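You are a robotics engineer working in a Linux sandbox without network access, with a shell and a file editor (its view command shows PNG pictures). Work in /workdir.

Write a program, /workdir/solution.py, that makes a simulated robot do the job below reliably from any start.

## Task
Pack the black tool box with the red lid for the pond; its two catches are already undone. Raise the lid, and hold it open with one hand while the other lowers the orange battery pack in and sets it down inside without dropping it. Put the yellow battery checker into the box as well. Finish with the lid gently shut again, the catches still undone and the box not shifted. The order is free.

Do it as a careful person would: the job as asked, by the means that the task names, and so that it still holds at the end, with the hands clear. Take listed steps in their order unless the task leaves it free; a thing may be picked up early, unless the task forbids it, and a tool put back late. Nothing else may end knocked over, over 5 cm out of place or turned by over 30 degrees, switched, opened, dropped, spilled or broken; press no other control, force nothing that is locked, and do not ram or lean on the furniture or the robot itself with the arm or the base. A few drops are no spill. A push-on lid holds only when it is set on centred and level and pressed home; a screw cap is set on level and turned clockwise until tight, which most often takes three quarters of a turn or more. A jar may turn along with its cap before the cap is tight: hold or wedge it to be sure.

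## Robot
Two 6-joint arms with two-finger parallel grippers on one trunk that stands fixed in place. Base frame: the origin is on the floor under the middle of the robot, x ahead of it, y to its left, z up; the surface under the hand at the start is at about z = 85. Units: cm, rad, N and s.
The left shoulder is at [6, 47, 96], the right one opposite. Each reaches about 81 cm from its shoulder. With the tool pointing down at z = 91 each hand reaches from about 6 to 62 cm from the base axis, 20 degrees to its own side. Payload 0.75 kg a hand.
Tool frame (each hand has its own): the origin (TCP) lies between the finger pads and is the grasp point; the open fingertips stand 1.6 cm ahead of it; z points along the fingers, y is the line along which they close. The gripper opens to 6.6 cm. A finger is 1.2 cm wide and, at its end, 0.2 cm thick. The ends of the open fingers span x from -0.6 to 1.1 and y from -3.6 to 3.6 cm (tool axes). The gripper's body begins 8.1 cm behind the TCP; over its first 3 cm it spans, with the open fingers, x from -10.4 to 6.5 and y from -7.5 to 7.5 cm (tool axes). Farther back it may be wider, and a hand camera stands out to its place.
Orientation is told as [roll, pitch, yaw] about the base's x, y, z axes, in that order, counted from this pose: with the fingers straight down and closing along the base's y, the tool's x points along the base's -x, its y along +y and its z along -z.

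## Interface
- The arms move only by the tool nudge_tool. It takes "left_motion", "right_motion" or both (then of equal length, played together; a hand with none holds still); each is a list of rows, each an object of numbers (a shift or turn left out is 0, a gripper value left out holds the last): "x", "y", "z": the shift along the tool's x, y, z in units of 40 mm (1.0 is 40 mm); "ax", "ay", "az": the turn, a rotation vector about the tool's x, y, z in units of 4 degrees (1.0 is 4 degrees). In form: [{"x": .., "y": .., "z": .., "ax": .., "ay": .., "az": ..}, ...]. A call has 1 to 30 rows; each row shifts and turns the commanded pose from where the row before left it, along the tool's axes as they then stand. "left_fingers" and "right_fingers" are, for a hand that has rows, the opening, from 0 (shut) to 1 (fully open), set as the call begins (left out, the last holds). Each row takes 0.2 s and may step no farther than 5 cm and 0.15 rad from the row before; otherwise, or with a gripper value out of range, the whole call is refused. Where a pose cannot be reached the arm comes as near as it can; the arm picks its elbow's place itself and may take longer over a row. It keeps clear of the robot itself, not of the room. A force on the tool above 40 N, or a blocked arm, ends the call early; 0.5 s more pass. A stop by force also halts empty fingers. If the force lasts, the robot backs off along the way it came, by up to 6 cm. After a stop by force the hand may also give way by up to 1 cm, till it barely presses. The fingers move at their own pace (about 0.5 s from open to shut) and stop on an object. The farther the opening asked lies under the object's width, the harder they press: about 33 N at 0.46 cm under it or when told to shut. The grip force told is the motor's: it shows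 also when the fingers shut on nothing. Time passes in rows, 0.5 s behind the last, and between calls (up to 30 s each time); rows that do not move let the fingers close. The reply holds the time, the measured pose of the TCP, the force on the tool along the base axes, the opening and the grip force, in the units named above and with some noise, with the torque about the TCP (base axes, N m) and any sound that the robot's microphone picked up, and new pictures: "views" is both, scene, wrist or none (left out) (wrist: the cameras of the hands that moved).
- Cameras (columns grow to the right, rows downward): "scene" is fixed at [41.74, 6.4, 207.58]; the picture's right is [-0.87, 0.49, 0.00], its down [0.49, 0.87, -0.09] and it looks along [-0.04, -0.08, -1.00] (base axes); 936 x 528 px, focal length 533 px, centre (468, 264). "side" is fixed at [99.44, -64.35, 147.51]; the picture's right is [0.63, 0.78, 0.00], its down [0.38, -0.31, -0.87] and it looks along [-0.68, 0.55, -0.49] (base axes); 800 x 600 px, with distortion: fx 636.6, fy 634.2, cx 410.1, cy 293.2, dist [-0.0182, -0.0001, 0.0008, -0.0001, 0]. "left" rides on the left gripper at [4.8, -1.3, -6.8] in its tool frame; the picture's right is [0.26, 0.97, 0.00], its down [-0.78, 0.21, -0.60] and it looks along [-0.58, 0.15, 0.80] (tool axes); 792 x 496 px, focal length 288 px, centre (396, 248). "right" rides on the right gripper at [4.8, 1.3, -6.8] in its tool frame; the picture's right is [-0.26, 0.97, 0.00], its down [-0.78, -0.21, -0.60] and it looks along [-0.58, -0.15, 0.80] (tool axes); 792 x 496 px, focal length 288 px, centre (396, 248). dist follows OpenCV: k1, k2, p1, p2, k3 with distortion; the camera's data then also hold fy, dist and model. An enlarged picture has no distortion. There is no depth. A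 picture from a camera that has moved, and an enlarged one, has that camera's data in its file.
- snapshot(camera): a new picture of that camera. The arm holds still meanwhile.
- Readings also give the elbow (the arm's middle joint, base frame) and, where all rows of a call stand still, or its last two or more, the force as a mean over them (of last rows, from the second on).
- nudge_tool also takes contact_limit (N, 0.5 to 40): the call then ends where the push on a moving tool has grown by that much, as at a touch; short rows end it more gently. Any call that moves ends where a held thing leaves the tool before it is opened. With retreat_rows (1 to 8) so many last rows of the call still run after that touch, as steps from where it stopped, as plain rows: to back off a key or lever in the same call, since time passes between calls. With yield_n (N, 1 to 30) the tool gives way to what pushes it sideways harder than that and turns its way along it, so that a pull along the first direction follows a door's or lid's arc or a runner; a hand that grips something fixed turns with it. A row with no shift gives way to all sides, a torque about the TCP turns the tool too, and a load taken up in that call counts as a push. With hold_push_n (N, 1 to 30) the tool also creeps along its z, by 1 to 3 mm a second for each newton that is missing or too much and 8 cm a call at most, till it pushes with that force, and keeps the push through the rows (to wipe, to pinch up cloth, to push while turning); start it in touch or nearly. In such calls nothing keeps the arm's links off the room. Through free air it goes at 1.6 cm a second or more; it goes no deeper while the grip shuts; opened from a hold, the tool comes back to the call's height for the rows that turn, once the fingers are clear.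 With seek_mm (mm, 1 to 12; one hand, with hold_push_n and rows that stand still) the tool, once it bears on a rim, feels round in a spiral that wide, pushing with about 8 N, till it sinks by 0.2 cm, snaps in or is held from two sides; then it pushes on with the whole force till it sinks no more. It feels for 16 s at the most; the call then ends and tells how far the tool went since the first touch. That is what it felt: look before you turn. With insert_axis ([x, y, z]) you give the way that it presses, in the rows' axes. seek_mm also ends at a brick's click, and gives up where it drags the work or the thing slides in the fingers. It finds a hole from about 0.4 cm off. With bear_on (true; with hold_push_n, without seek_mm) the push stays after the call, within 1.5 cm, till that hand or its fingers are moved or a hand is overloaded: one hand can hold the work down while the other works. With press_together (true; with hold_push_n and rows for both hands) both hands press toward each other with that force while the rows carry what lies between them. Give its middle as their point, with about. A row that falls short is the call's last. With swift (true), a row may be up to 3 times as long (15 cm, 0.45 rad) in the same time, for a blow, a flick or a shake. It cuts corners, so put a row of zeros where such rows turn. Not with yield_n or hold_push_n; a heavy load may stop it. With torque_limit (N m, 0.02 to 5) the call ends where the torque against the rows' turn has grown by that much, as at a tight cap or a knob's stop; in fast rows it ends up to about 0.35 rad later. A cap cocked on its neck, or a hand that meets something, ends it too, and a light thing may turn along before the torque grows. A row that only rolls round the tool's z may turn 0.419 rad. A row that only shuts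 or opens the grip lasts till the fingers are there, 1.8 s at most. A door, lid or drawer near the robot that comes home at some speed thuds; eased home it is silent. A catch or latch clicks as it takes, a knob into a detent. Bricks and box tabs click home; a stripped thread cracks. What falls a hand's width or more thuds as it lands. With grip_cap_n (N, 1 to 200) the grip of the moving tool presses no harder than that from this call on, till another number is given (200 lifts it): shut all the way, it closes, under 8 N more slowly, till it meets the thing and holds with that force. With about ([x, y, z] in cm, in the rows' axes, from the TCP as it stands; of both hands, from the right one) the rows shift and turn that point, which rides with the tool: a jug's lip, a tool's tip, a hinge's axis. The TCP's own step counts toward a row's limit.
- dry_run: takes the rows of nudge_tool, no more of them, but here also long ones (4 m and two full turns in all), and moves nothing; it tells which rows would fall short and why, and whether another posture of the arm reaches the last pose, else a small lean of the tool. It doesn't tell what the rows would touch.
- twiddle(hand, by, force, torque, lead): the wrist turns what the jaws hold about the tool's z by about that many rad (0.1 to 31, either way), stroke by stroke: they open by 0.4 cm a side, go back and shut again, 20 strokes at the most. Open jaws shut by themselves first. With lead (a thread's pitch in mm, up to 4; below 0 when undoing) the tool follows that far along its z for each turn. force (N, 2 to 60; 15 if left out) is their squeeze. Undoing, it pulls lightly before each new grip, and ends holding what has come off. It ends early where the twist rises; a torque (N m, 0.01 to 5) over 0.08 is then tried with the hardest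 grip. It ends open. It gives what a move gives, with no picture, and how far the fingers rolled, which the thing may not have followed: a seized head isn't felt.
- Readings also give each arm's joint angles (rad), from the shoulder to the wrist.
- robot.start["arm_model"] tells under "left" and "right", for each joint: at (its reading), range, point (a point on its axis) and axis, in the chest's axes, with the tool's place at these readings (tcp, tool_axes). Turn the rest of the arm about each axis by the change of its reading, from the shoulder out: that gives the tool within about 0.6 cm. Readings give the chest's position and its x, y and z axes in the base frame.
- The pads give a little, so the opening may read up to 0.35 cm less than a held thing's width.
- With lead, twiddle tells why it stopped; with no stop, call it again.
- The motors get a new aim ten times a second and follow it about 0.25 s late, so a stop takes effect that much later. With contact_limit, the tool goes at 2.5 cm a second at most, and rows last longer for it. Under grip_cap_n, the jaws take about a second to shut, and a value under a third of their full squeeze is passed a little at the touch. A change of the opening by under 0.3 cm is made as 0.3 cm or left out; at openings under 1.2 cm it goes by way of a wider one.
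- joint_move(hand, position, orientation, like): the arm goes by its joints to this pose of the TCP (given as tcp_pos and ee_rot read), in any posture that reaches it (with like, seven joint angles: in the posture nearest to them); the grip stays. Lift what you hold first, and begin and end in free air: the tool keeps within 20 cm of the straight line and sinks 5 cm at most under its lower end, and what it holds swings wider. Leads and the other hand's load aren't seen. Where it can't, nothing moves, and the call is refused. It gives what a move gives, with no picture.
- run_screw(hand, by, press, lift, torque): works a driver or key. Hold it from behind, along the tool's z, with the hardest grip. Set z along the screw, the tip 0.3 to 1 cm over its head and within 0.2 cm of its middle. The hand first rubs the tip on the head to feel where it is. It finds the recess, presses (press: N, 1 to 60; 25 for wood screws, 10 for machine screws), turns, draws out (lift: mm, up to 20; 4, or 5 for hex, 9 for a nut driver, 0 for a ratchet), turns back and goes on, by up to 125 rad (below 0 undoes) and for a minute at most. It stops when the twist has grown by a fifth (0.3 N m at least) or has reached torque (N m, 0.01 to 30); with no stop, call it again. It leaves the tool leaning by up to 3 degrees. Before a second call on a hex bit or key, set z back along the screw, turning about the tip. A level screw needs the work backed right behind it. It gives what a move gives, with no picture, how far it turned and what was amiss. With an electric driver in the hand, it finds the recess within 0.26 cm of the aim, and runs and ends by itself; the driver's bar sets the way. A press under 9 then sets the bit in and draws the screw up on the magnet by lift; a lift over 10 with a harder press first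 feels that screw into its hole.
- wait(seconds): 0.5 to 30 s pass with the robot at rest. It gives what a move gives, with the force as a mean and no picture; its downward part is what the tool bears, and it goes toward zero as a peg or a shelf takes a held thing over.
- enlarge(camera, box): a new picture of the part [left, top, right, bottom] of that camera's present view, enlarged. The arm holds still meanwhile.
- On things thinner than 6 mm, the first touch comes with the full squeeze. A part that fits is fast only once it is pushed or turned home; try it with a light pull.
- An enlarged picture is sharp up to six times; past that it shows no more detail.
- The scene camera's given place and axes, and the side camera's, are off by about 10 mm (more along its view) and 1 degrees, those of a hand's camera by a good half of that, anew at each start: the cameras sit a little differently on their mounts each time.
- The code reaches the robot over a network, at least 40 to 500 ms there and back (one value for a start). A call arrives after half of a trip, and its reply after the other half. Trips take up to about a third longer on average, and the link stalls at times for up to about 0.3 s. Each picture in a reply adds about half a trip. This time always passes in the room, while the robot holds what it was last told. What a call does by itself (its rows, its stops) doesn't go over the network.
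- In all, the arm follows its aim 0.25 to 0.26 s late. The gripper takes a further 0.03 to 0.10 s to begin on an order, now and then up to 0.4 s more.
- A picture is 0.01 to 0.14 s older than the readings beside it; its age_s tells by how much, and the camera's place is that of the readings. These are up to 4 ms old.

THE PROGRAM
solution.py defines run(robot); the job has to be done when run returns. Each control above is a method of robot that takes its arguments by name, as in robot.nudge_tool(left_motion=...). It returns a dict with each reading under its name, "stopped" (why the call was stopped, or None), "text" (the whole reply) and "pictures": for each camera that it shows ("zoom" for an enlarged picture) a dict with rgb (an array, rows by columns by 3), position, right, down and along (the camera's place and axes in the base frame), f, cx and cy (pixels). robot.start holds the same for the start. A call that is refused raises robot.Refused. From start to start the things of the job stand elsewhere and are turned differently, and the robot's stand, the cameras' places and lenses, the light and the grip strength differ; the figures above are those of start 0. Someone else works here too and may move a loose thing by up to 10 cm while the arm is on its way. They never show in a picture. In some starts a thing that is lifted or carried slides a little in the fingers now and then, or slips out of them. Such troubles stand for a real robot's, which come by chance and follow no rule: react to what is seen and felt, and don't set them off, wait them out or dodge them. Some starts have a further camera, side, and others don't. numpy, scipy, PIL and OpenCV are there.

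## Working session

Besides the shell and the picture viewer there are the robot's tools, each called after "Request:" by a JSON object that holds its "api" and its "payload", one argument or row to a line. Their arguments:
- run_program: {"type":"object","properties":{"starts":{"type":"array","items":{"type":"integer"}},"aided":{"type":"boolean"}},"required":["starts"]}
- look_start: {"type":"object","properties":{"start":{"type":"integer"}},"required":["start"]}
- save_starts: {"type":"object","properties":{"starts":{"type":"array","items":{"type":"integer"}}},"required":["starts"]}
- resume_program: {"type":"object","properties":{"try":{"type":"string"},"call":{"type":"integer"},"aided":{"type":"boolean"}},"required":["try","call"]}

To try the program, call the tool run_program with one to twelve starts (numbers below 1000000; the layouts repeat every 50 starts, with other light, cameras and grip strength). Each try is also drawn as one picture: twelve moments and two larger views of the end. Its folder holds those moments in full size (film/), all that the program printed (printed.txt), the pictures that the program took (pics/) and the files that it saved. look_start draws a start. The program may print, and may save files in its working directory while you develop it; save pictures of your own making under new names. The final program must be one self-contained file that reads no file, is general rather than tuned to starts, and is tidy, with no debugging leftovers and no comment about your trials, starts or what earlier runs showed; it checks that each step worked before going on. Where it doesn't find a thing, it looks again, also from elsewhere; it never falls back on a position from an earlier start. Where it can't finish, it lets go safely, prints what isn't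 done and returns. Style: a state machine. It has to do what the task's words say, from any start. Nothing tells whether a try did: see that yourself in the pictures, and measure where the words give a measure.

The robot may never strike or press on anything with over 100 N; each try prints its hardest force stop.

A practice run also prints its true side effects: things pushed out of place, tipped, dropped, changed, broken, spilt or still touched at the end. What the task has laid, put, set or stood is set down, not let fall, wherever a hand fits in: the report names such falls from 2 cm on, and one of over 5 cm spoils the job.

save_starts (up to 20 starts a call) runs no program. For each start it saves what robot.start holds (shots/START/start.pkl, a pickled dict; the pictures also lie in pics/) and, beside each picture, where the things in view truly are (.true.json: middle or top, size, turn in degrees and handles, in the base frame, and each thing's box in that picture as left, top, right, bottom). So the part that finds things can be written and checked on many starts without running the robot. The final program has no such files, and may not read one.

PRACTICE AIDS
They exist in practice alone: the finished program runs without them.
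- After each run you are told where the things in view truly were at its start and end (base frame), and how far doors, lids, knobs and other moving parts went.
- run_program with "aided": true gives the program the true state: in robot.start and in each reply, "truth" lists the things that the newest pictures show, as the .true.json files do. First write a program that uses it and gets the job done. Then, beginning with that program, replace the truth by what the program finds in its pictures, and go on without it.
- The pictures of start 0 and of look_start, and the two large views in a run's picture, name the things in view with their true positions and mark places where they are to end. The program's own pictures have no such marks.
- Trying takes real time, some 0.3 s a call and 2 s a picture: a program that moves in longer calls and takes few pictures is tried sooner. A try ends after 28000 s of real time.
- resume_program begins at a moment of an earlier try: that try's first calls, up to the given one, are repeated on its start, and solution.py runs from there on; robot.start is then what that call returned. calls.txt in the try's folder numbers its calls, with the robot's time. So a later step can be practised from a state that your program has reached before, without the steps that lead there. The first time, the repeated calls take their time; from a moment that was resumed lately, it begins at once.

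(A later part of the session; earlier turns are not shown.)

```bash
cd /workdir/dev && cat p7_job.py
```

```text
# ---------------------------------------------------------------- the job

class Thing:
    """A loose block. size is as it rests now, level the height of what it rests on. While an arm
    carries it, its entry in the belief tells how it has slid and turned between the fingers."""

    def __init__(self, belief, name, size, tint):
        self.belief, self.name, self.size, self.tint = belief, name, np.array(size), tint
        self.level, self.found, self.packed, self.lost = 0.0, False, False, False
        self.carrier = self.tilt = self.seat = self.taken_at = None
        self.clues = []

    @property
    def pose(self):
        return self.belief.place(self.name) @ shift(z=self.level)

    @property
    def slide(self):
        """How it has moved between the fingers since they closed on it."""
        return sliding(*self.belief[self.name] - self.seat)

    @property
    def grasp(self):
        """The pose of the tool that carries it, in its own frame."""
        return grasp_on(self.size, self.tilt) @ self.slide

    def rests(self):
        """Its sizes on each of its faces, with the narrower side across."""
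        return [np.append(np.sort(np.delete(self.size, k))[::-1], self.size[k]) for k in (2, 1, 0)]

    def balls(self, pose=None):
        centres, radii = cover_balls(self.size)
        return apply(self.pose if pose is None else pose, centres), radii

    def fills(self, arm):
        """Whether the fingers stand as wide as they do around it."""
        return abs(arm.width - self.size[1]) < 0.6

    def leave(self):
        """Note that it has left the hand."""
        pose = self.carrier.pose @ inv(self.grasp)
        self.belief.restart(self.name, [*pose[:2, 3], yaw_of(pose)], [0.6, 0.6, 0.06])
        self.clues = [np.append(pose[:2, 3], BENCH_Z)]
        self.carrier.load, self.carrier = None, None


class Workplace:
    """The arms, the box and the things, and the ways to see and to handle them."""

    def __init__(self, robot):
        self.robot, self.belief = robot, Belief()
        self.arms = {hand: Arm(robot, self.belief, hand) for hand in ("left", "right")}
        self.things = [Thing(self.belief, "pack", [5.8, 2.8, 5.1], orangeness),
                       Thing(self.belief, "checker", [8.2, 5.2, 2.2], yellowness)]
        self.clutter = self.ways = self.lid_state = None
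        self.box_touched, self.shut_gently = False, True

    @property
    def hold(self):
        return None if self.lid_state is None else self.ways.parts(self.lid_state)[0]

    def other(self, arm):
        return next(a for a in self.arms.values() if a is not arm)

    def holds_lid(self, arm):
        return self.hold is not None and self.hold.hand == arm.hand

    def free_arms(self):
        return [arm for arm in self.arms.values() if arm.load is None and not self.holds_lid(arm)]

    def box_error(self):
        """How far the box's corners are from where they first stood."""
        return np.linalg.norm(apply(self.belief.place("box") - self.belief.place("origin"), corners(BODY)), axis=1).max()

    # ---- moving

    def room(self, arm, but=None):
        balls = [self.other(arm).balls()]
        balls += [t.balls() for t in self.things if t.found and t.carrier is None and t is not but]
        return Room(self.belief.place("box"), self.belief["lid"][0], balls, self.clutter)

    def travel(self, arm, q, opening=None, margin=4.0):
        """Go to true angles by a clear way; a wrist that has to turn over does so high above the bench."""
        if q[4] * arm.q[4] < 0:
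            rolls = q if q[4] < 0 else arm.q
            self.travel(arm, np.array([*arm.home[:3], rolls[3], np.copysign(0.45, arm.q[4]), rolls[5]]), opening)
            arm.flip_wrist()
        path = plan_route(arm.kin, self.room(arm), arm.q, q, max(arm.width, opening or 0), arm.load, margin)
        arm.lead *= 0.5
        arm.trail = []
        arm.follow(path[1:], 3.0 if arm.load is None else 2.2, pause=1, fingers=opening)

    def park(self, arm):
        if np.abs(arm.readings - arm.home).max() > 0.1:
            self.travel(arm, arm.home + arm.error())

    # ---- looking

    def mask_arms(self, view, arms):
        for arm in arms:
            centres, radii = arm.balls()
            view.cover_balls(apply(inv(view.camera()), centres), radii + 1.0)
        return view

    def mask_box(self, view, level):
        """The picture without what the box hides of things that rest at this level."""
        view = copy.copy(view)
        if level < RIM:
            view.cover_block(inv(view.camera()) @ self.belief.place("lid"), LID)
            for wall in UPPER_WALLS:
                view.cover_block(inv(view.camera()) @ self.belief.place("box"), wall)
        return view

    def hand_view(self, arm):
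        return self.mask_arms(arm.look(), [self.other(arm)])

    def scene_view(self, around=None):
        """A picture of the fixed camera, whole or enlarged around some points."""
        if around is None:
            view = View(self.robot.snapshot(camera="scene")["pictures"]["scene"])
        else:
            whole = View(self.robot.start["pictures"]["scene"])
            pixels = whole.project(apply(inv(whole.pose @ twist(self.belief["scene"])), around))
            window = np.clip([pixels.min(0) - 20, pixels.max(0) + 20], 0, whole.free.shape[::-1])
            view = View(self.robot.enlarge(camera="scene", box=[int(c) for c in window.ravel()])["pictures"]["zoom"])
        view.camera = lambda: view.pose @ twist(self.belief["scene"])
        return self.mask_arms(view, self.arms.values())

    def hand_views(self, clues=()):
        """Pictures by the free hands: from where they are, of the clues, then of one part of the bench after another."""
        for arm in self.free_arms():
            yield self.hand_view(arm)
        bench = [np.array([x, side * y, BENCH_Z]) for x, y in ((42, 30), (42, 0), (25, 20), (42, 60), (62, 25))
                 for side in (1, -1)]
        for k, point in enumerate([*clues, *bench]):
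            for arm in sorted(self.free_arms(), key=lambda a: -a.side * point[1])[:1]:
                for q in plan_looks(arm, self.room(arm), point, 28, 48, 2 if k < len(clues) else 1):
                    self.travel(arm, q, margin=7)
                    yield self.hand_view(arm)

    def see_lid(self, view):
        """Measure the lid's pose in a picture; gives the number of edge points that agree."""
        fit = self.belief.observe(view, redness(view), lid_edges,
                                  lambda: inv(view.camera()) @ self.belief.place("lid"), 0.03, 0.4)
        return fit.good * fit.count

    def see_lid_from_above(self):
        return (self.see_lid(self.scene_view(apply(self.belief.place("lid"), corners(LID))))
                or self.see_lid(self.scene_view()))

    def see_lid_anew(self):
        """Look at the lid when it may have moved a little, or turned in the pinch while the box slid under it."""
        belief = self.belief
        belief.loosen("box", [0.4, 0.4, 0.015])
        belief.loosen("lid", [0.03])
        if self.hold is not None:
            ends = belief.place("box") @ lid_swing(belief["lid"][0] + np.array([-0.05, 0.05])) @ self.hold.grip
            way = ends[1, :3, 3] - ends[0, :3, 3]
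            part = 0.5 / max(0.5, abs(way[2]))
            belief.loosen_jointly(box=part * np.append(-way[:2], 0), lid=part * 0.1)
        return self.see_lid_from_above()

    def front_of(self, view):
        return frontness(view, inv(view.camera()) @ self.belief.place("box"))

    def find_shut_box(self, view):
        for place in find_boxes(view, view.camera()):
            self.belief.restart("box", place, [2, 2, 0.05])
            self.belief["box"][2] += np.pi * (self.front_of(view) < 0)
            if self.see_lid(view):
                return True
        return False

    def find_lid(self, view):
        """Find the lid again after a mishap: in the hand that holds it, or else shut or wide open."""
        belief, results = self.belief, []
        before = belief.x.copy(), belief.cov.copy()
        hold = self.hold
        for state in [self.ways.state_near(hold, self.arms[hold.hand].q)] if hold else [self.ways.shut, self.ways.wide]:
            for spread in (1.0, 3.0):
                belief.loosen("box", spread * np.array([1, 1, 0.05]))
                belief.restart("lid", ANGLES[self.ways.parts(state)[1]], [0.08 if hold else 0.005])
                results.append((self.see_lid(view), state, belief.x, belief.cov))
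                belief.x, belief.cov = before[0].copy(), before[1].copy()
        count, *best = max(results, key=lambda result: result[0])
        if count:
            self.lid_state, belief.x, belief.cov = best
        return count > 0

    def spot(self, thing, view, least=0.6):
        """Look for a thing anywhere in a picture: on the bench, and on the shut lid or in the open box."""
        image, camera, best = thing.tint(view), view.camera(), (least,)
        inner = LID_TOP if self.belief["lid"][0] < 0.1 else FLOOR
        views = {level: self.mask_box(view, level) for level in (0.0, inner)}
        for threshold in (0.42, 0.55, 0.7, 0.85, 1.0):
            for hull, area in blobs((image > threshold) & (view.free > 0), 3, 3):
                point = apply(inv(self.belief.place("box")), view.on_level(hull.mean(0), BENCH_Z + inner + 2, camera))[0]
                level = inner if (np.abs(point[:2]) < [HALF_DEPTH, HALF_LENGTH]).all() else 0.0
                point = view.on_level(hull.mean(0), BENCH_Z + level + 2, camera)
                depth = max(apply(inv(camera), point)[0, 2], 1)
                reach = min(np.linalg.norm(point - arm.kin.shoulder) for arm in self.arms.values())
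                if not 5 < area * (depth / view.f) ** 2 < 150 or reach > 80:
                    continue
                strength = np.percentile(view.sample(image, 0.8 * hull + 0.2 * hull.mean(0)), 75)
                away = min([np.linalg.norm(point - clue) for clue in thing.clues], default=0)
                for k, size in enumerate(thing.rests()):
                    match, place = match_block(views[level], camera, hull, size, BENCH_Z + level)
                    match -= 0.06 * (k > 0) + 0.6 * max(0, 0.85 - strength) + np.clip(0.005 * (away - 10), 0, 0.1)
                    best = max(best, (match, place, size, level, depth), key=lambda b: b[0])
        if len(best) > 1:
            _, place, thing.size, thing.level, depth = best
            self.belief.restart(thing.name, place, [0.6 + 0.01 * depth] * 2 + [0.15])
        return len(best) > 1

    def see_thing(self, thing, view):
        """Find a thing in a picture and measure its pose; if that fails, what was known of it stays."""
        before = self.belief.x.copy(), self.belief.cov.copy(), thing.size, thing.level
        if self.spot(thing, view) and self.belief.observe(
                self.mask_box(view, thing.level), thing.tint(view), block_edges(thing.size),
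                lambda: inv(view.camera()) @ thing.pose, 0.1, 0.6, 40).good:
            return True
        self.belief.x, self.belief.cov, thing.size, thing.level = before
        return False

    def see_load(self, thing):
        """Check that the thing is still between the fingers, and measure how it sits there."""
        arm = thing.carrier
        if not thing.fills(arm):
            raise Trouble(f"the {thing.name} has slipped")
        view, grasp = arm.look(), grasp_on(thing.size, thing.tilt)
        self.belief.loosen(thing.name, [0.5, 0.5, 0.15])
        self.belief.observe(view, thing.tint(view), block_edges(thing.size),
                            lambda: inv(grasp @ sliding(*self.belief[thing.name]) @ arm.eye()), 0.1, 0.5, 15,
                            loose=[0.07, 0, 0.04, 0, 0.2, 0])
        arm.load = thing.balls(inv(thing.grasp))

    # ---- the lid

    def pinches(self, hold):
        return abs(self.arms[hold.hand].width - hold.thickness) < 0.42

    def pinch(self, hold):
        """Bring a free hand to the lid and close it there."""
        arm = self.arms[hold.hand]

        def target(back):
            return self.belief.place("lid") @ hold.grip @ shift(z=-back)

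        if self.hold is None:
            self.park(self.other(arm))
        q = arm.kin.inverse(target(STANDOFF), hold.bend)
        self.travel(arm, q, hold.opening)
        arm.settle(q, 0.4)
        if not self.see_lid_from_above() + self.see_lid(self.hand_view(arm)):
            raise Trouble("the lid isn't where it was")
        arm.glide(target(2.0), within=0.25)
        self.see_lid(self.hand_view(arm))
        self.box_touched, self.shut_gently = True, False
        arm.glide(target(0), 0.7)
        arm.grip(0)
        if not self.pinches(hold):
            raise Trouble(f"the {arm.hand} hand missed the lid's {hold.part}")

    def unpinch(self, hold):
        arm = self.arms[hold.hand]
        arm.trail = [arm.pose @ shift(z=-STANDOFF)]
        arm.grip(hold.opening)
        arm.retreat()
        self.see_lid_anew()
        self.shut_gently = self.lid_state == self.ways.shut and not arm.heard_thud

    def lid_path(self, hold, angle, count):
        """Poses of the tool that turn the held lid to an angle and draw the box back to where it first stood."""
        belief, parts = self.belief, np.linspace(0, 1, count + 1)[1:]
        boxes = np.array([blend(belief.place("box"), belief.place("origin"), part) for part in parts])
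        swings = lid_swing(belief["lid"][0] + parts * (angle - belief["lid"][0]))
        return boxes @ swings @ inv(belief.place("lid")) @ self.arms[hold.hand].pose

    def check_lid(self, hold, angle):
        """See that the held lid has come to an angle."""
        if not self.pinches(hold):
            raise Trouble("the lid slipped away")
        self.belief["box"][:], self.belief["lid"][:] = self.belief["origin"], angle
        if not self.see_lid_anew():
            raise Trouble("the lid hasn't followed the hand")

    def turn_lid(self, hold, angle):
        arm, first = self.arms[hold.hand], self.belief["lid"][0]
        count = int(abs(angle - first) / 0.18) + 1
        paths = arm.angles_for(self.lid_path(hold, angle, 4 * count)).reshape(count, 4, 6)
        for path, to in zip(paths, np.linspace(first, angle, count + 1)[1:]):
            if not self.pinches(hold):
                raise Trouble("the lid slipped away")
            arm.follow(path, 0.5 if to < 0.25 else 1.3)
            arm.catch_up(path[-1], 0.7)
        arm.settle(paths[-1, -1], 0.2, 2)
        self.check_lid(hold, angle)

    def ease_home(self, hold):
        """Lower the lid very slowly by the last bit, go on down until the hand no longer follows, and ease off."""
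        arm, poses, pace = self.arms[hold.hand], self.lid_path(hold, 0, 6), 0.1 if hold.part == "lip" else 0.06
        arm.heard_thud = False
        arm.follow(arm.angles_for(poses), pace)
        heights = [np.inf, arm.pose[2, 3]]
        for depth in 0.5 * np.arange(1, 7):
            arm.follow([arm.angles_for(shift(z=-depth) @ poses[-1])], pace)
< truncated lines 308-344 >
...ses.
        Gives false, with the hand drawn back, if the thing turns out to have been moved."""
        def grasp():
            return plan_picks(arm.kin, self.room(arm, thing), thing.pose, thing.size, np.array([tilt]))[0][0]

        tool, size = grasp(), thing.size
        self.travel(arm, arm.kin.inverse(tool @ BACK[-1]), FULL_OPENING)
        for back in BACK[-2::-1]:
            thing.clues, before = [thing.pose[:3, 3]], thing.pose
            thing.found = self.see_thing(thing, self.hand_view(arm))
            if not thing.found or gap(before, thing.pose)[0] > 2 or (size != thing.size).any():
                arm.retreat()
                return False
            turn = wrap(yaw_of(thing.pose) - yaw_of(before), np.pi)
            if abs(turn) > 0.3:
                arm.retreat()
                return False
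            tool = frame(rot(2, yaw_of(before) + turn), thing.pose[:3, 3]) @ inv(before) @ tool
            arm.glide(tool @ back, 1.5 if back[2, 3] else 0.8, tries=3)
        arm.grip(0)
        if not thing.fills(arm):
            thing.found = False
            raise Trouble(f"the {thing.name} isn't between the fingers")
        thing.carrier, thing.tilt, thing.taken_at = arm, tilt, (arm.pose, thing.level)
        thing.seat = np.zeros(3)
        self.belief.restart(thing.name, thing.seat, [0.1, 0.1, 0.01])
        self.see_load(thing)
        thing.seat = self.belief[thing.name] * [0, 1, 1]
        arm.trail = lifting(arm.pose)[::-1]
        arm.retreat()
        self.see_load(thing)
        return True

    def set_down(self, thing, way, level):
        """Take a thing along the tool's way, lower it till it bears on the level, let go and come back."""
        arm, q = thing.carrier, thing.carrier.kin.inverse(way[0])
        self.travel(arm, q)
        arm.settle(q, 0.4)
        for tool in way[1:-1]:
            arm.glide(tool, 1.2, 0.4)
        self.see_load(thing)
        foot = apply(way[-1] @ inv(thing.grasp), corners(standing_block(thing.size)))[::2, 2]
        tool = shift(z=BENCH_Z + level - (foot.min() + foot.mean()) / 2) @ way[-1]
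        arm.glide(shift(z=1.2) @ tool, 0.8, 0.25)
        arm.follow(arm.angles_for(shift(z=np.linspace(0.8, -0.8, 5)) @ tool), 0.5, pause=1)
        arm.trail.append(shift(z=1.2) @ tool)
        thing.leave()
        thing.level = level
        arm.grip(min(FULL_OPENING, thing.size[1] + 2.0))
        arm.retreat()

    def set_down_at(self, thing, tool, level):
        self.set_down(thing, lifting(tool @ thing.slide)[::-1] + [tool @ thing.slide], level)


class Job(Workplace):
    """The state machine: each state is a method that gives the next one."""

    PATIENCE = 10

    def __init__(self, robot):
        super().__init__(robot)
        self.thing = self.placer = self.goal = None
        self.setbacks = self.closings = 0

    def run(self):
        state = self.calibrate
        while state:
            try:
                state = state()
            except (Trouble, self.robot.Refused) as trouble:
                state = self.setback(trouble, self.recover)

    def setback(self, reason, state):
        """Go on with this state after something went wrong, unless that has happened too often."""
        print(f"Setback: {reason}")
        self.setbacks += 1
        return state if self.setbacks <= self.PATIENCE else self.give_up

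    def calibrate(self):
        """Measure how the hands' cameras sit, by the fingers that they see."""
        for arm in self.arms.values():
            view = View(self.robot.start["pictures"][arm.hand])
            self.belief.observe(view, darkness(view), finger_edges(arm.width), lambda: inv(arm.eye()), 0.5, 0.6)
        return self.survey

    def survey(self):
        """Find the box and measure it with both hands' cameras, which also measures the arms' errors."""
        belief, above = self.belief, self.scene_view()
        if not self.find_shut_box(above) and not any(self.find_shut_box(view) for view in self.hand_views()):
            raise Trouble("the box isn't found")
        self.see_lid_from_above()
        bodies = [apply(belief.place("box"), corners(span(-11, 11, -21, 21, 0, 19)))]
        for thing in (t for t in self.things if not t.carrier):
            if self.spot(thing, above, 0.45):
                thing.clues = [thing.pose[:3, 3]]
                bodies.append(apply(thing.pose, corners(span(-5.5, 5.5, -4, 4, 0, 6))))
        self.clutter = clutter_map(above, above.camera(), bodies)
        front, top = self.front_of(above), belief.place("box")[:3, 3] + [0, 0, LID_TOP]
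        for arm in self.arms.values():
            for q in plan_looks(arm, self.room(arm), top, 24, 40, 3):
                self.travel(arm, q, margin=7)
                view = self.hand_view(arm)
                if self.see_lid(view):
                    front += self.front_of(view)
            self.park(arm)
        belief["box"][2] += np.pi * (front < 0)
        belief.copy("box", "origin")
        self.ways = LidWays(self.arms, belief.place("box"))
        self.lid_state = self.ways.shut
        return self.choose

    def find(self):
        """Find a thing with the hands' cameras, led by what the fixed camera shows."""
        thing = self.thing
        if self.spot(thing, self.scene_view(), 0.45):
            thing.clues = [thing.pose[:3, 3], *thing.clues[:1]]
        thing.found = any(self.see_thing(thing, view) for view in self.hand_views(thing.clues))
        if thing.found:
            thing.packed &= thing.level == FLOOR
            return self.choose
        if self.hold is not None:
            self.move_lid(self.ways.shut)
        else:
            thing.lost = True
        return self.setback(f"the {thing.name} isn't found", self.choose)

    def fetcher(self, thing):
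        return thing.carrier or min(self.arms.values(), key=lambda arm: np.linalg.norm(thing.pose[:3, 3] - arm.kin.shoulder))

    def stowing(self, thing, placer):
        """The cost of the cheapest state of the lid in which this arm can stow the thing, and that state."""
        ways, best = self.ways, (np.inf, None)
        if thing.carrier is placer:
            costs = ways.costs_from(self.lid_state, placer.hand)[0]
        elif self.fetcher(thing) is placer and thing.level < RIM:
            costs = ways.costs_from(self.lid_state)[0]
        else:
            costs = ways.costs_from(ways.shut, placer.hand)[0] + 5
        costs = costs + 0.5 * ways.costs_from(ways.shut)[0]
        packed = [t.balls() for t in self.things if t.packed]
        for k in (16, 18, 20):
            states = [i * len(ANGLES) + k for i, hold in enumerate(ways.holds) if hold.hand != placer.hand]
            states = [state for state in states if np.isfinite(costs[state])]
            if not states:
                continue
            way, _, room_left = plan_stow(placer.kin, Room(self.belief.place("origin"), ANGLES[k], packed), thing.size)
            centres, radii = hand_balls(placer.kin, placer.kin.inverse(way), FULL_OPENING)
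            for state in states:
                hold = ways.parts(state)[0]
                least = min(room_left, ball_gaps(centres, radii, hold.centres[0, k], hold.radii).min() - 1)
                cost = costs[state] + 0.3 * hold.strain[k] + 2 * max(0, 2.4 - least) ** 2
                if least > 0 and cost < best[0]:
                    best = (cost, state)
        return best

    def choose(self):
        """Settle which thing comes next, which arm stows it and how the other holds the lid."""
        left = [t for t in self.things if not t.packed and not t.lost]
        self.thing = next((t for t in self.things if not t.found and not t.lost), None)
        if self.thing:
            return self.find
        if not left:
            return self.shut
        plans = []
        for thing in [t for t in left if t.carrier or t.level > RIM][:1] or left:
            placer = self.fetcher(thing)
            cost, goal = self.stowing(thing, placer)
            if cost > 5 and (rival := self.stowing(thing, self.other(placer)))[0] < cost:
                (cost, goal), placer = rival, self.other(placer)
            at_hand = placer is self.fetcher(thing) or (thing.level > RIM and not thing.carrier)
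            plans.append((at_hand, cost, len(plans), thing, placer, goal))
        at_hand, _, _, self.thing, self.placer, self.goal = min(plans)
        if self.goal is None and self.thing.carrier:
            return self.put_back
        if self.goal is None:
            self.thing.lost = True
            return self.setback(f"no way to stow the {self.thing.name}", self.choose)
        if not at_hand:
            return self.pass_over
        return self.fetch if self.thing.level > RIM and not self.thing.carrier else self.open

    def open_room(self):
        """The room as the placer will meet it when it stows."""
        hold, k = self.ways.parts(self.goal)
        balls = [t.balls() for t in self.things if t.packed] + [(hold.centres[0, k], hold.radii)]
        return Room(self.belief.place("origin"), ANGLES[k], balls)

    def pass_over(self):
        """Set the thing on the shut lid, where the arm that is to stow it can reach it."""
        thing, giver = self.thing, self.other(self.placer)
        self.move_lid(self.ways.shut)
        self.park(self.placer)
        tilts, worth = np.array([thing.tilt]), 9.0
        if not thing.carrier:
            tilts = 1.3 * TILTS
            worth = plan_picks(giver.kin, self.room(giver, thing), thing.pose, thing.size, tilts)[1]
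        tool, tilt = plan_pass(giver.kin, self.placer.kin, Room(self.belief.place("box"), 0.0), thing.size, tilts, worth,
                               plan_stow(self.placer.kin, self.open_room(), thing.size)[1])
        if not thing.carrier and not self.pick(giver, thing, tilt):
            return self.setback(f"the {thing.name} isn't where it was", self.choose)
        self.box_touched = True
        self.set_down_at(thing, tool, LID_TOP)
        thing.found = self.see_thing(thing, self.hand_view(giver))
        self.park(giver)
        return self.choose

    def open(self):
        self.move_lid(self.goal)
        return self.stow if self.thing.carrier else self.fetch

    def fetch(self):
        """Take the thing up with a grasp that will also get it down into the box."""
        arm, thing = self.placer, self.thing
        worth = plan_picks(arm.kin, self.room(arm, thing), thing.pose, thing.size)[1]
        _, tilt, room_left = plan_stow(arm.kin, self.open_room(), thing.size, TILTS, worth)
        if room_left < -0.5:
            thing.packed = thing.level == FLOOR
            thing.lost = not thing.packed
            return self.setback(f"no way to take the {thing.name} up", self.choose)
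        if not self.pick(arm, thing, tilt):
            return self.setback(f"the {thing.name} isn't where it was", self.choose)
        return self.stow if self.lid_state == self.goal else self.open

    def stow(self):
        """Lower the thing into the box while the other hand holds the lid, and see that it stands there."""
        arm, thing = self.placer, self.thing
        if not self.pinches(self.hold) or not self.see_lid_anew():
            raise Trouble("the lid isn't held open")
        way, _, room_left = plan_stow(arm.kin, self.room(arm), thing.size, np.array([thing.tilt]), 9.0, thing.slide)
        if room_left < -0.5:
            return self.setback(f"the {thing.name} sits badly in the hand", self.put_back)
        self.set_down(thing, way[::-1], FLOOR)
        thing.found = self.see_thing(thing, self.hand_view(arm))
        if not thing.found:
            self.park(arm)
            thing.found = self.see_thing(thing, self.scene_view(apply(self.belief.place("box"), corners(BODY))))
        thing.packed = thing.level == FLOOR
        return self.choose

    def put_back(self):
        self.set_down_at(self.thing, *self.thing.taken_at)
        return self.choose

    def shut(self):
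        """Lower the lid, take the hands away, and see that the box is shut and stands where it stood."""
        self.move_lid(self.ways.shut)
        for arm in self.arms.values():
            self.park(arm)
        if not self.see_lid_anew():
            raise Trouble("the shut lid isn't seen")
        if self.closings < 3 and (self.box_error() > 1.2 or self.belief["lid"][0] > 0.05 or not self.shut_gently):
            print("The lid isn't gently shut with the box in its place; it is lifted and lowered again.")
            self.closings += 1
            self.move_lid(self.ways.least_raised())
            return self.shut
        return self.report

    def recover(self):
        """See what the hands still hold, draw them back and find the lid again."""
        for thing in self.things:
            if thing.carrier and not thing.fills(thing.carrier):
                thing.leave()
                thing.found = False
        if self.hold is not None and not self.pinches(self.hold):
            arm = self.arms[self.hold.hand]
            arm.trail, self.lid_state = [arm.pose @ shift(z=-STANDOFF)], None
        for arm in self.free_arms():
            arm.grip(max(arm.width + 2.0, 3.6))
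        for arm in self.arms.values():
            if not self.holds_lid(arm):
                arm.retreat()
        if self.box_touched and not self.find_lid(self.scene_view()):
            if not any(self.find_lid(view) for view in self.hand_views([self.belief.place("box")[:3, 3]])):
                raise Trouble("the lid isn't found")
        for arm in self.free_arms():
            self.park(arm)
        return self.choose if self.box_touched else self.survey

    def give_up(self):
        """Set down what is carried, shut the lid and take the hands away, as far as each can be done."""
        steps = [lambda thing=t: self.set_down_at(thing, *thing.taken_at) for t in self.things if t.carrier]
        if self.lid_state is not None:
            steps.append(lambda: self.move_lid(self.ways.shut))
        steps.append(lambda: self.hold and self.unpinch(self.hold))
        steps += [lambda arm=a: self.park(arm) for a in self.arms.values()]
        for step in steps:
            try:
                step()
            except (Trouble, self.robot.Refused) as trouble:
                print(f"Setback: {trouble}")
        return self.report

    def report(self):
        missing = [f"the {t.name} isn't in the box" for t in self.things if not (t.packed and t.found)]
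        if self.ways is not None and (self.lid_state != self.ways.shut or self.belief["lid"][0] > 0.05):
            missing.append("the lid isn't shut")
        elif not self.shut_gently:
            missing.append("the lid wasn't shut gently")
        if self.ways is not None and self.box_error() > 1.5:
            missing.append(f"the box has shifted by {self.box_error():.1f} cm")
        print("Not done: " + "; ".join(missing) if missing else "The box is packed and shut.")


def run(robot):
    Job(robot).run()
```

```bash
cd /workdir/dev && sed -n 300,350p p7_job.py; echo ------------; cat p6_plan.py
```

```text
    def ease_home(self, hold):
        """Lower the lid very slowly by the last bit, go on down until the hand no longer follows, and ease off."""
        arm, poses, pace = self.arms[hold.hand], self.lid_path(hold, 0, 6), 0.1 if hold.part == "lip" else 0.06
        arm.heard_thud = False
        arm.follow(arm.angles_for(poses), pace)
        heights = [np.inf, arm.pose[2, 3]]
        for depth in 0.5 * np.arange(1, 7):
            arm.follow([arm.angles_for(shift(z=-depth) @ poses[-1])], pace)
            heights.append(arm.pose[2, 3])
            if heights[-3] - heights[-1] < 0.3:
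                break
        arm.follow([arm.angles_for(shift(z=-0.6) @ arm.pose)], 0.5)
        self.check_lid(hold, 0)

    def swing(self, hold, angle):
        """Turn the held lid to an angle in stages, with the other arm out of its way."""
        self.park(self.other(self.arms[hold.hand]))
        first, last = self.belief["lid"][0], max(angle, AJAR)
        for to in np.linspace(first, last, int(np.ceil(abs(last - first) / 0.45 - 0.1)) + 1)[1:]:
            self.turn_lid(hold, to)
        for _ in range(2):
            if self.box_error() > (1.2 if angle else 0.7) or abs(self.belief["lid"][0] - last) > 0.06:
                self.turn_lid(hold, last)
        if angle == 0:
            self.ease_home(hold)

    def move_lid(self, goal):
        """Take the lid to a state of the graph."""
        busy = next((arm.hand for arm in self.arms.values() if arm.load is not None), None)
        states = self.ways.way(self.lid_state, goal, busy)
        for state, after in zip(states, states[1:] + [None]):
            old, (new, k) = self.hold, self.ways.parts(state)
            if new is not old and new is not None:
                self.pinch(new)
            self.lid_state = state
            if new is not old and old is not None:
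                self.unpinch(old)
            last = after is None or self.ways.parts(after)[0] is not new
            if new is old and new is not None and last and (k == 0 or abs(self.belief["lid"][0] - ANGLES[k]) > 0.07):
                self.swing(new, ANGLES[k])

    # ---- the things

    def pick(self, arm, thing, tilt):
        """Take a thing up, with the tool tilted about the line along which it closes.
        Gives false, with the hand drawn back, if the thing turns out to have been moved."""
        def grasp():
            return plan_picks(arm.kin, self.room(arm, thing), thing.pose, thing.size, np.array([tilt]))[0][0]

        tool, size = grasp(), thing.size
        self.travel(arm, arm.kin.inverse(tool @ BACK[-1]), FULL_OPENING)
------------
# ---------------------------------------------------------------- planning

CLUTTER_TOP = BENCH_Z + 13.5


def outside(a, b):
    """Signed distance from a prism, given the signed distances from its side and from its ends."""
    return np.hypot(np.maximum(a, 0), np.maximum(b, 0)) + np.minimum(np.maximum(a, b), 0)


def block_distance(p, block):
    d = np.abs(p - block.mean(0)) - (block[1] - block[0]) / 2
    return outside(outside(d[..., 0], d[..., 1]), d[..., 2])


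def tub_distance(p, block, plate):
    """Distance from the four walls of a block and from its plate at the height plate."""
    d = np.abs(p - block.mean(0)) - (block[1] - block[0]) / 2
    ring = outside(d[..., 0], d[..., 1])
    walls = outside(np.abs(ring + WALL / 2) - WALL / 2, d[..., 2])
    return walls if plate is None else np.minimum(walls, outside(ring, np.abs(p[..., 2] - plate) - WALL / 2))


def ball_gaps(centres, radii, others, other_radii):
    """For each ball, the gap to the nearest of the others."""
    square = (centres ** 2).sum(-1)[..., None] - 2 * centres @ others.T + (others ** 2).sum(-1)
    return (np.sqrt(np.maximum(square, 0)) - other_radii).min(-1) - radii


class Room:
    """What an arm keeps clear of: the box with its lid at an angle, and balls over other things."""

    def __init__(self, box, angle, balls=(), clutter=None):
        self.box, self.angle, self.balls, self.clutter = box, angle, list(balls), clutter

    def body_gaps(self, centres, radii):
        p = apply(inv(self.box), centres)
        p[..., 1] = np.abs(p[..., 1])
        return np.minimum(tub_distance(p, BODY, None), block_distance(p, CATCHES[1])) - radii

    def lid_gaps(self, centres, radii):
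        p = apply(inv(self.box @ lid_swing(self.angle)), centres)
        return np.minimum.reduce([tub_distance(p, LID, LID_TOP - WALL / 2), block_distance(p, LID_FRONT),
                                  block_distance(p, HANDLE)]) - radii

    def gaps(self, centres, radii):
        gaps = np.minimum(self.body_gaps(centres, radii), self.lid_gaps(centres, radii))
        for others in self.balls:
            gaps = np.minimum(gaps, ball_gaps(centres, radii, *others))
        return gaps

    def bench_gaps(self, centres, radii):
        """Gaps to the bench and to whatever else stands on it."""
        gaps = centres[..., 2] - BENCH_Z
        if self.clutter is not None:
            gaps = np.minimum(gaps, outside(self.clutter(centres), centres[..., 2] - CLUTTER_TOP))
        return gaps - radii


def optimise(score, low, high, first=1500, rounds=14, seeds=(), batch=240):
    """A good point of a score that takes many points at once, and its score."""
    rng = np.random.default_rng(0)
    low, high = np.array(low, float), np.array(high, float)
    xs = np.vstack([rng.uniform(low, high, (first, len(low))), *seeds])
    values = score(xs)
    for k in range(rounds):
        keep = np.argsort(-values)[:max(2, int(30 * 0.75 ** k))]
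        xs, values = xs[keep], values[keep]
        shape = (len(xs), batch // len(xs), len(low))
        steps = 0.15 * 0.82 ** k * (high - low) * rng.normal(size=shape) * (rng.random(shape) < 0.5)
        steps[:, 0] = 0
        trials = np.clip(xs[:, None] + steps, low, high)
        results = score(trials.reshape(-1, len(low))).reshape(shape[:2])
        xs, values = trials[np.arange(len(xs)), results.argmax(1)], results.max(1)
    return xs[values.argmax()], values.max()


ANGLES = np.radians(np.arange(0, 106, 5))
STANDOFF, AJAR = 5.0, 0.12


def lid_grips():
    """Ways to pinch the lid: what is pinched, its thickness, the opening to come with, the tool's pose."""
    def tip_at(r, point):
        return [frame(r @ rot(2, flip), point) @ shift(x=-0.3, z=-TIP) for flip in (0, np.pi)]

    for lean in np.radians(np.arange(-60, 61, 10)):
        for cock in np.radians([-30, -22, -11, 0, 11, 22, 30]):
            r = rot(1, cock) @ pointing(np.pi / 2, np.pi / 2 - lean)
            middle = np.array([0, -3.5 * np.sin(lean), BAR[:, 2].mean()])
            for pose in tip_at(r, middle + (1.2 - 0.55 * abs(cock)) * r[:, 2]):
                yield "bar", 1.74, 5.0 - 2.2 * abs(cock), pose
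    for swivel in np.radians([-42, -30, -15, 0, 15, 30, 42]):
        tips = [HALF_DEPTH + 0.3 + 0.5 * abs(np.sin(swivel)), 1.9 * np.sin(swivel), LIP[:, 2].mean()]
        for pose in tip_at(pointing(np.pi + swivel, 0, np.pi / 2), tips):
            yield "lip", 0.9, 3.6, pose
    for end in (-1, 1):
        for x in (-2.0, 1.0, 4.0):
            for dip in np.radians([-35, -50, -65, -80]):
                for pose in tip_at(pointing(np.pi, dip), [x, end * (HALF_LENGTH - WALL / 2), RIM + 2.8]):
                    yield "side", WALL, 4.0, pose
        for swivel in np.radians([0, 15, 30, 45]):
            tips = [HALF_DEPTH - WALL / 2, end * (16.2 - 2.6 * np.tan(swivel)), RIM + 2.6]
            for pose in tip_at(pointing(-end * np.pi / 2, swivel - np.pi / 2), tips):
                yield "front", WALL, 4.0, pose


class Hold:
    """One arm's pinch on the lid. At each of ANGLES: the arm's angles q, whether it can be there (ok),
    whether it can also come and go there (door), and how near its limits it is (strain)."""

    def __init__(self, hand, kin, box, bend, part, thickness, opening, grip):
        self.hand, self.bend, self.part = hand, bend, part
        self.thickness, self.opening, self.grip = thickness, opening, grip
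        q = kin.inverse(box @ lid_swing(ANGLES) @ grip @ shift(z=-np.array([0, STANDOFF]))[:, None], bend)
        self.q, slack, self.worth = q[0], kin.slack(q), 0
        if slack[0].max() < 0:
            return
        self.centres, self.radii = hand_balls(kin, q, opening)
        room = Room(box, ANGLES)
        gaps = np.minimum(room.body_gaps(self.centres, self.radii), room.bench_gaps(self.centres, self.radii))
        gaps[..., :FINGERS_FROM] = np.minimum(gaps, room.lid_gaps(self.centres, self.radii) + 0.8)[..., :FINGERS_FROM]
        if part == "lip":
            gaps[..., FINGERS_FROM:] += 4.0
        gaps, pace = gaps.min(-1), np.abs(np.gradient(self.q, axis=0)).max(-1)
        fine = (slack > 0) & (gaps > 1.2) & (pace < 0.3)
        self.ok, self.door = fine[0], fine.all(0) & (np.abs(q[0] - q[1]).max(-1) < 0.9)
        cock = abs(grip[2, 1]) if part == "bar" else 0
        self.strain = (np.clip(1 - slack[0] / 0.15, 0, 1) + np.clip(1 - (gaps[0] - 1.2) / 1.5, 0, 1)
                       + np.clip(pace / 0.15 - 1, 0, 1) + 1.5 * cock + 0.4 * (bend < 0))
        first = np.cumsum(np.diff(self.ok, prepend=False))
        for stretch in np.unique(first[self.door]):
            within = first == stretch
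            self.worth = max(self.worth, (1 - 0.15 * self.strain)[within].sum() + 8 * (self.door & within)[0])


class LidWays:
    """The ways to move the lid, as a graph. A state is a hold at one of ANGLES, or the lid
    with no hand on it: shut, or lying wide open."""

    GRASP_COST = {"bar": 1.0, "lip": 1.2, "side": 1.0, "front": 1.2}

    def __init__(self, arms, box):
        groups = {}
        for hand, arm in arms.items():
            for hold in (Hold(hand, arm.kin, box, bend, *grip) for grip in lid_grips() for bend in (1, -1)):
                if hold.worth:
                    groups.setdefault((hand, hold.part, hold.grip[1, 3] > 0), []).append(hold)
        self.holds = [hold for group in groups.values() for hold in sorted(group, key=lambda h: -h.worth)[:6]]
        n = len(ANGLES)
        self.shut, self.wide = n * len(self.holds), n * len(self.holds) + 1
        self.edges = []
        for i, a in enumerate(self.holds):
            for k in np.flatnonzero(a.ok[1:] & a.ok[:-1]):
                self.edges.append((i * n + k, i * n + k + 1, 0.01 + 0.03 * a.strain[k:k + 2].sum()))
            if a.door[0]:
                self.edges.append((self.shut, i * n, self.GRASP_COST[a.part] / 2 + 0.2 * a.strain[0]))
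            if a.door[-1]:
                self.edges.append((self.wide, i * n + n - 1, 3 + self.GRASP_COST[a.part] / 2 + 0.2 * a.strain[-1]))
            for j, b in enumerate(self.holds[:i]):
                for k in np.flatnonzero((a.door & b.door)[:-1]) if a.hand != b.hand else ():
                    gap = ball_gaps(a.centres[:, k], a.radii, b.centres[:, k].reshape(-1, 3), np.tile(b.radii, 2)).min()
                    if gap > 2:
                        cost = (self.GRASP_COST[a.part] + self.GRASP_COST[b.part]) / 2
                        self.edges.append((i * n + k, j * n + k, cost + 0.3 * (a.strain[k] + b.strain[k]) + 2 / gap))

    def parts(self, state):
        """A state's hold and the number of its angle."""
        if state >= self.shut:
            return None, 0 if state == self.shut else len(ANGLES) - 1
        return self.holds[state // len(ANGLES)], state % len(ANGLES)

    def state_near(self, hold, q):
        """The state of a hold whose arm stands at the angles q."""
        return self.holds.index(hold) * len(ANGLES) + np.where(hold.ok, np.abs(hold.q - q).sum(1), np.inf).argmin()

    def costs_from(self, state, busy=None):
        """The cost of getting to each state, and each one's forerunner, with the hand busy left out."""
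        edges = [e for e in self.edges if not any(s < self.shut and self.parts(s)[0].hand == busy for s in e[:2])]
        a, b, cost = np.array(edges).reshape(-1, 3).T
        graph = csr_matrix((cost, (a.astype(int), b.astype(int))), (self.wide + 1,) * 2)
        return dijkstra(graph, False, state, return_predecessors=True)

    def least_raised(self):
        """The state with the lid just off the box that is easiest to get to."""
        return self.costs_from(self.shut)[0][2:self.shut:len(ANGLES)].argmin() * len(ANGLES) + 2

    def way(self, start, goal, busy=None):
        costs, before = self.costs_from(goal, busy)
        if not np.isfinite(costs[start]):
            raise Trouble("no way to move the lid")
        states = [start]
        while states[-1] != goal:
            states.append(before[states[-1]])
        return states


def grasp_on(size, tilt):
    """The tool's pose in a block's frame, closing across its y, tilted about that line."""
    tilt = np.asarray(tilt, float)
    tips = max(0.7, size[2] / 2 - 0.5) + 0.5 * np.abs(np.sin(tilt))
    return shift(z=tips) @ frame(pointing(0 * tilt, np.pi / 2 - tilt)) @ shift(x=-0.3, z=-TIP)


def sliding(x, z, turn):
    """A move of the tool against what it holds, within the plane of the pads."""
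    return shift(z=TIP - 0.5) @ frame(rot(1, turn), [x, 0, z + 0.5 - TIP])


def cover_balls(size):
    """Balls that cover a block which stands on its frame's origin."""
    counts = np.ceil(np.array(size) / 3.05).astype(int)
    cell = size / counts
    centres = (np.indices(counts).reshape(3, -1).T + 0.5) * cell - [size[0] / 2, size[1] / 2, 0]
    return centres, np.full(len(centres), 0.42 * np.linalg.norm(cell))


TILTS = np.linspace(-0.7, 0.7, 15)


def plan_stow(kin, room, size, tilts=TILTS, worth=9.0, slide=np.eye(4)):
    """A way down into the box for a block: the tool's poses from the floor up, the grasp's tilt, the gap on the way.
    worth tells how well the block can be picked up at each of the tilts, slide how it has moved in the fingers."""
    load, load_radii = cover_balls(size)
    rise = np.array([0, 2.5, 5, 7.5, 10, 12.5, 15.5])
    early, late = np.clip((rise - 1) / 6.5, 0, 1), np.clip((rise - 7.5) / 8, 0, 1)

    def way(xs):
        x, y, yaw, lean = (xs[:, k, None] + early * xs[:, k + 4, None] + late * xs[:, k + 8, None] for k in range(4))
        poses = room.box @ frame(rot(2, yaw) @ rot(1, xs[:, 3, None] - lean), np.stack([x, y, FLOOR + rise + 0 * x], -1))
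        return poses, kin.inverse(poses @ grasp_on(size, xs[:, 3, None]) @ slide)

    def score(xs):
        poses, q = way(xs)
        value = np.minimum(2.5 + 20 * kin.slack(q).min(-1), 10 - 12 * np.abs(np.diff(q, axis=1)).max((1, 2)))
        value = np.minimum(value, np.interp(xs[:, 3], tilts, worth + 0 * tilts) + 0.5)
        near = value > np.sort(value)[-min(len(xs), 400)] - 1e-9
        centres, radii = hand_balls(kin, q[near], min(FULL_OPENING, size[1] + 2.0))
        gaps = np.minimum(room.gaps(centres, radii).min(-1), room.gaps(apply(poses[near], load), load_radii).min(-1) + 0.5)
        low = centres[:, 0, :FINGERS_FROM, 2] - radii[:FINGERS_FROM] - BENCH_Z - FLOOR
        value[near] = np.minimum(value[near], np.minimum(gaps.min(-1), low.min(-1) + 0.5))
        value -= 0.01 * np.linalg.norm(poses[:, 0, :3, 3] - kin.shoulder, axis=1) - 0.5
        return np.where(near, value, value - 20) - 0.02 * np.abs(xs[:, 4:] * [1, 1, 8, 8, 0.5, 0.5, 4, 4]).sum(1)

    best, value = optimise(score, [-6, -16, -3.3, tilts[0], -4, -4, -0.4, -0.3, -10, -10, -0.5, -0.5],
                           [6, 16, 3.3, tilts[-1], 4, 4, 0.4, 0.3, 10, 10, 0.5, 0.5])
    return kin.forward(way(best[None])[1][0]), best[3], value


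def plan_route(kin, room, start, goal, width, load=None, margin=4.0):
    """Joint angles that lead from start to goal well clear of the room; near the ends less will do."""
    s = np.linspace(0, 1, 29)[:, None]
    bumps = np.sin(np.pi * s * [1, 2, 3]) / [1, 1.6, 3]

    def way(xs):
        return start + s * (goal - start) + bumps @ xs.reshape(-1, 3, 6)

    def gaps_at(q):
        centres, radii = hand_balls(kin, q, width)
        tool = kin.forward(q)
        if load is not None:
            centres, radii = np.concatenate([centres, apply(tool, load[0])], -2), np.concatenate([radii, load[1]])
        own = np.linalg.norm(centres - kin.shoulder + [0, 0, 4], axis=-1) - radii - 8
        low = room.bench_gaps(centres, radii) + 1.5
        own[..., len(PALM):FINGERS_FROM] = low[..., FINGERS_FROM - 4:FINGERS_FROM] = np.inf
        return np.stack([np.minimum(room.gaps(centres, radii), own).min(-1), low.min(-1)], -1), tool[..., :3, 3]

    end_gaps, end_places = gaps_at(np.array([start, goal]))
    least_slack = min(0, kin.slack(start), kin.slack(goal)) - 0.02

    def lack(xs):
        q = way(xs)
        gaps, places = gaps_at(q)
        steps = np.linalg.norm(np.diff(places, axis=1), axis=-1) + 8 * np.abs(np.diff(q, axis=1)).max(-1)
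        gone = np.concatenate([np.zeros((len(xs), 1)), np.cumsum(steps, 1)], 1)[..., None]
        wanted = np.minimum(margin, np.minimum(end_gaps[0] + 0.12 * gone, end_gaps[1] + 0.12 * (gone[:, -1:] - gone)) - 0.3)
        short = np.maximum((wanted - gaps).max(-1), 30 * (least_slack - kin.slack(q))).clip(0)
        return short.max(1), short.mean(1), gone[:, -1, 0], gaps[..., 0].min(1)

    def score(xs):
        worst, mean, length, _ = lack(xs)
        return -worst - mean - 0.01 * length

    best = np.zeros(18)
    if lack(best[None])[0][0] > 0:
        reach = np.tile([0.6, 0.8, 0.8, 1.0, 0.8, 0.8], 3)
        seeds = np.random.default_rng(0).normal(size=(150, 18)) * reach * np.repeat([0.4, 0.1, 0.0], 6)
        best, _ = optimise(score, -reach, reach, 30, 9, [seeds], 100)
    worst, _, _, least = lack(best[None])
    if end_gaps[1, 0] < -1 or (worst[0] > 0.5 and least[0] < min(1.5, end_gaps[:, 0].min() - 0.5)):
        raise Trouble("no clear way for the arm")
    return way(best)[0]


def plan_looks(arm, room, point, near, far, count):
    """Postures, unlike each other, from which the hand's camera sees a point well."""
    rng = np.random.default_rng(0)
    n = 3000
    ray = np.column_stack([rng.uniform(-0.35, 0.35, n), rng.uniform(-0.55, -0.35, n), np.ones(n)])
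    seen = apply(arm.mount, ray / np.linalg.norm(ray, axis=1)[:, None] * rng.uniform(near, far, (n, 1)))
    r = pointing(rng.uniform(-np.pi, np.pi, n), rng.uniform(0.3, np.pi / 2, n), rng.uniform(-np.pi, np.pi, n))
    q = arm.kin.inverse(frame(r, point - (r @ seen[..., None])[..., 0]))
    q = q[(arm.kin.slack(q) > 0.1) & (np.abs(q[:, 3]) < 1.6) & (np.abs(q[:, 5]) < 2.3)]
    centres, radii = hand_balls(arm.kin, q, FULL_OPENING)
    q = q[np.minimum(room.gaps(centres, radii), room.bench_gaps(centres, radii) + 10 * (radii > 4.4)).min(-1) > 7]
    chosen = []
    while len(q) and len(chosen) < count:
        unlike = np.min([np.linalg.norm(q - c, axis=1) for c in chosen], 0) if chosen else -np.abs(q - arm.q).max(1)
        chosen.append(q[unlike.argmax()])
    return chosen


# The tool at a grasp, just short of it, and where it first looks from.
BACK = shift(z=np.array([0, -6.0, -12.0]))


def lifting(tool):
    """The two poses by which the tool takes a thing up from this one."""
    return [shift(z=2.5) @ tool, shift(z=3.0) @ tool @ shift(z=-5.5)]


def plan_picks(kin, room, pose, size, tilts=TILTS, rolls=np.radians([0, -8, 8, -16, 16])):
    """For each tilt, the best pose of the tool to grasp a block with, and its gap.
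    Where there is no room for a square grasp, the tool leans sideways by one of the rolls."""
    rolls, middle = np.tile(rolls, 2) * min(1, size[2] / 3.5), shift(z=size[2] / 2)
    turns = frame(rot(2, np.repeat([0, np.pi], len(rolls) // 2)) @ rot(0, rolls))
    turns = shift(z=np.maximum(0, 3.3 * np.abs(rolls) + 1.0 - size[2] / 2)) @ middle @ turns @ inv(middle)
    tools = pose @ turns @ grasp_on(size, tilts)[:, None]
    q = kin.inverse(np.concatenate([tools @ BACK[:, None, None], lifting(tools)]))
    centres, radii = hand_balls(kin, q, FULL_OPENING)
    low = centres[0, ..., :FINGERS_FROM, 2] - radii[:FINGERS_FROM] - BENCH_Z
    gaps = room.gaps(centres, radii)
    if pose[2, 3] > BENCH_Z + RIM:
        gaps[..., FINGERS_FROM:] += 2.5
    value = np.minimum.reduce([gaps.min((0, 3)), low.min(-1) + 1.0, 1.5 + 20 * kin.slack(q).min(0),
                               10 - 6 * np.abs(q - q[0]).max((0, 3))]).clip(max=np.where(rolls, 1.9, 3.5))
    value += 0.1 * (room.bench_gaps(centres, radii)[..., :len(PALM)].min((0, 3)).clip(-6, 2) - 2) - 3 * np.abs(rolls)
    return tools[np.arange(len(tilts)), value.argmax(1)], value.max(1)


def plan_pass(giver, taker, room, size, tilts, worth, taker_tilt):
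    """A place on the shut lid where one arm can set a block down and the other can take it up:
    the giver's pose there and the tilt of its grasp."""
    best = (0.0,)
    for x, y in [(x, y) for x in (-6, -3, 0, 3, 6) for y in (-16, -14.5, -12, -6, 0, 6, 12, 14.5, 16)]:
        for yaw in np.arange(12) * np.pi / 12:
            pose = room.box @ frame(rot(2, yaw), [x, y, LID_TOP])
            foot = apply(inv(room.box) @ pose, corners(standing_block(size)))
            centres, radii = cover_balls(size + [0, 3, 0])
            if ((np.abs(foot[:, :2]) > [HALF_DEPTH - 1, HALF_LENGTH - 1]).any()
                    or (block_distance(apply(inv(room.box) @ pose, centres), HANDLE) - radii).min() < 1):
                continue
            taking = plan_picks(taker, room, pose, size, np.array([taker_tilt]), np.zeros(1))[1][0]
            if taking < 0:
                continue
            tools, giving = plan_picks(giver, room, pose, size, tilts, np.zeros(1))
            value = np.minimum(np.minimum(giving, worth), taking) + 0.1 * (giving + worth + taking) - 0.3 * np.abs(tilts)
            best = max(best, (value.max(), tools[value.argmax()], tilts[value.argmax()]), key=lambda b: b[0])
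    if len(best) == 1:
        raise Trouble("no place on the lid that both arms reach")
    return best[1:]
```

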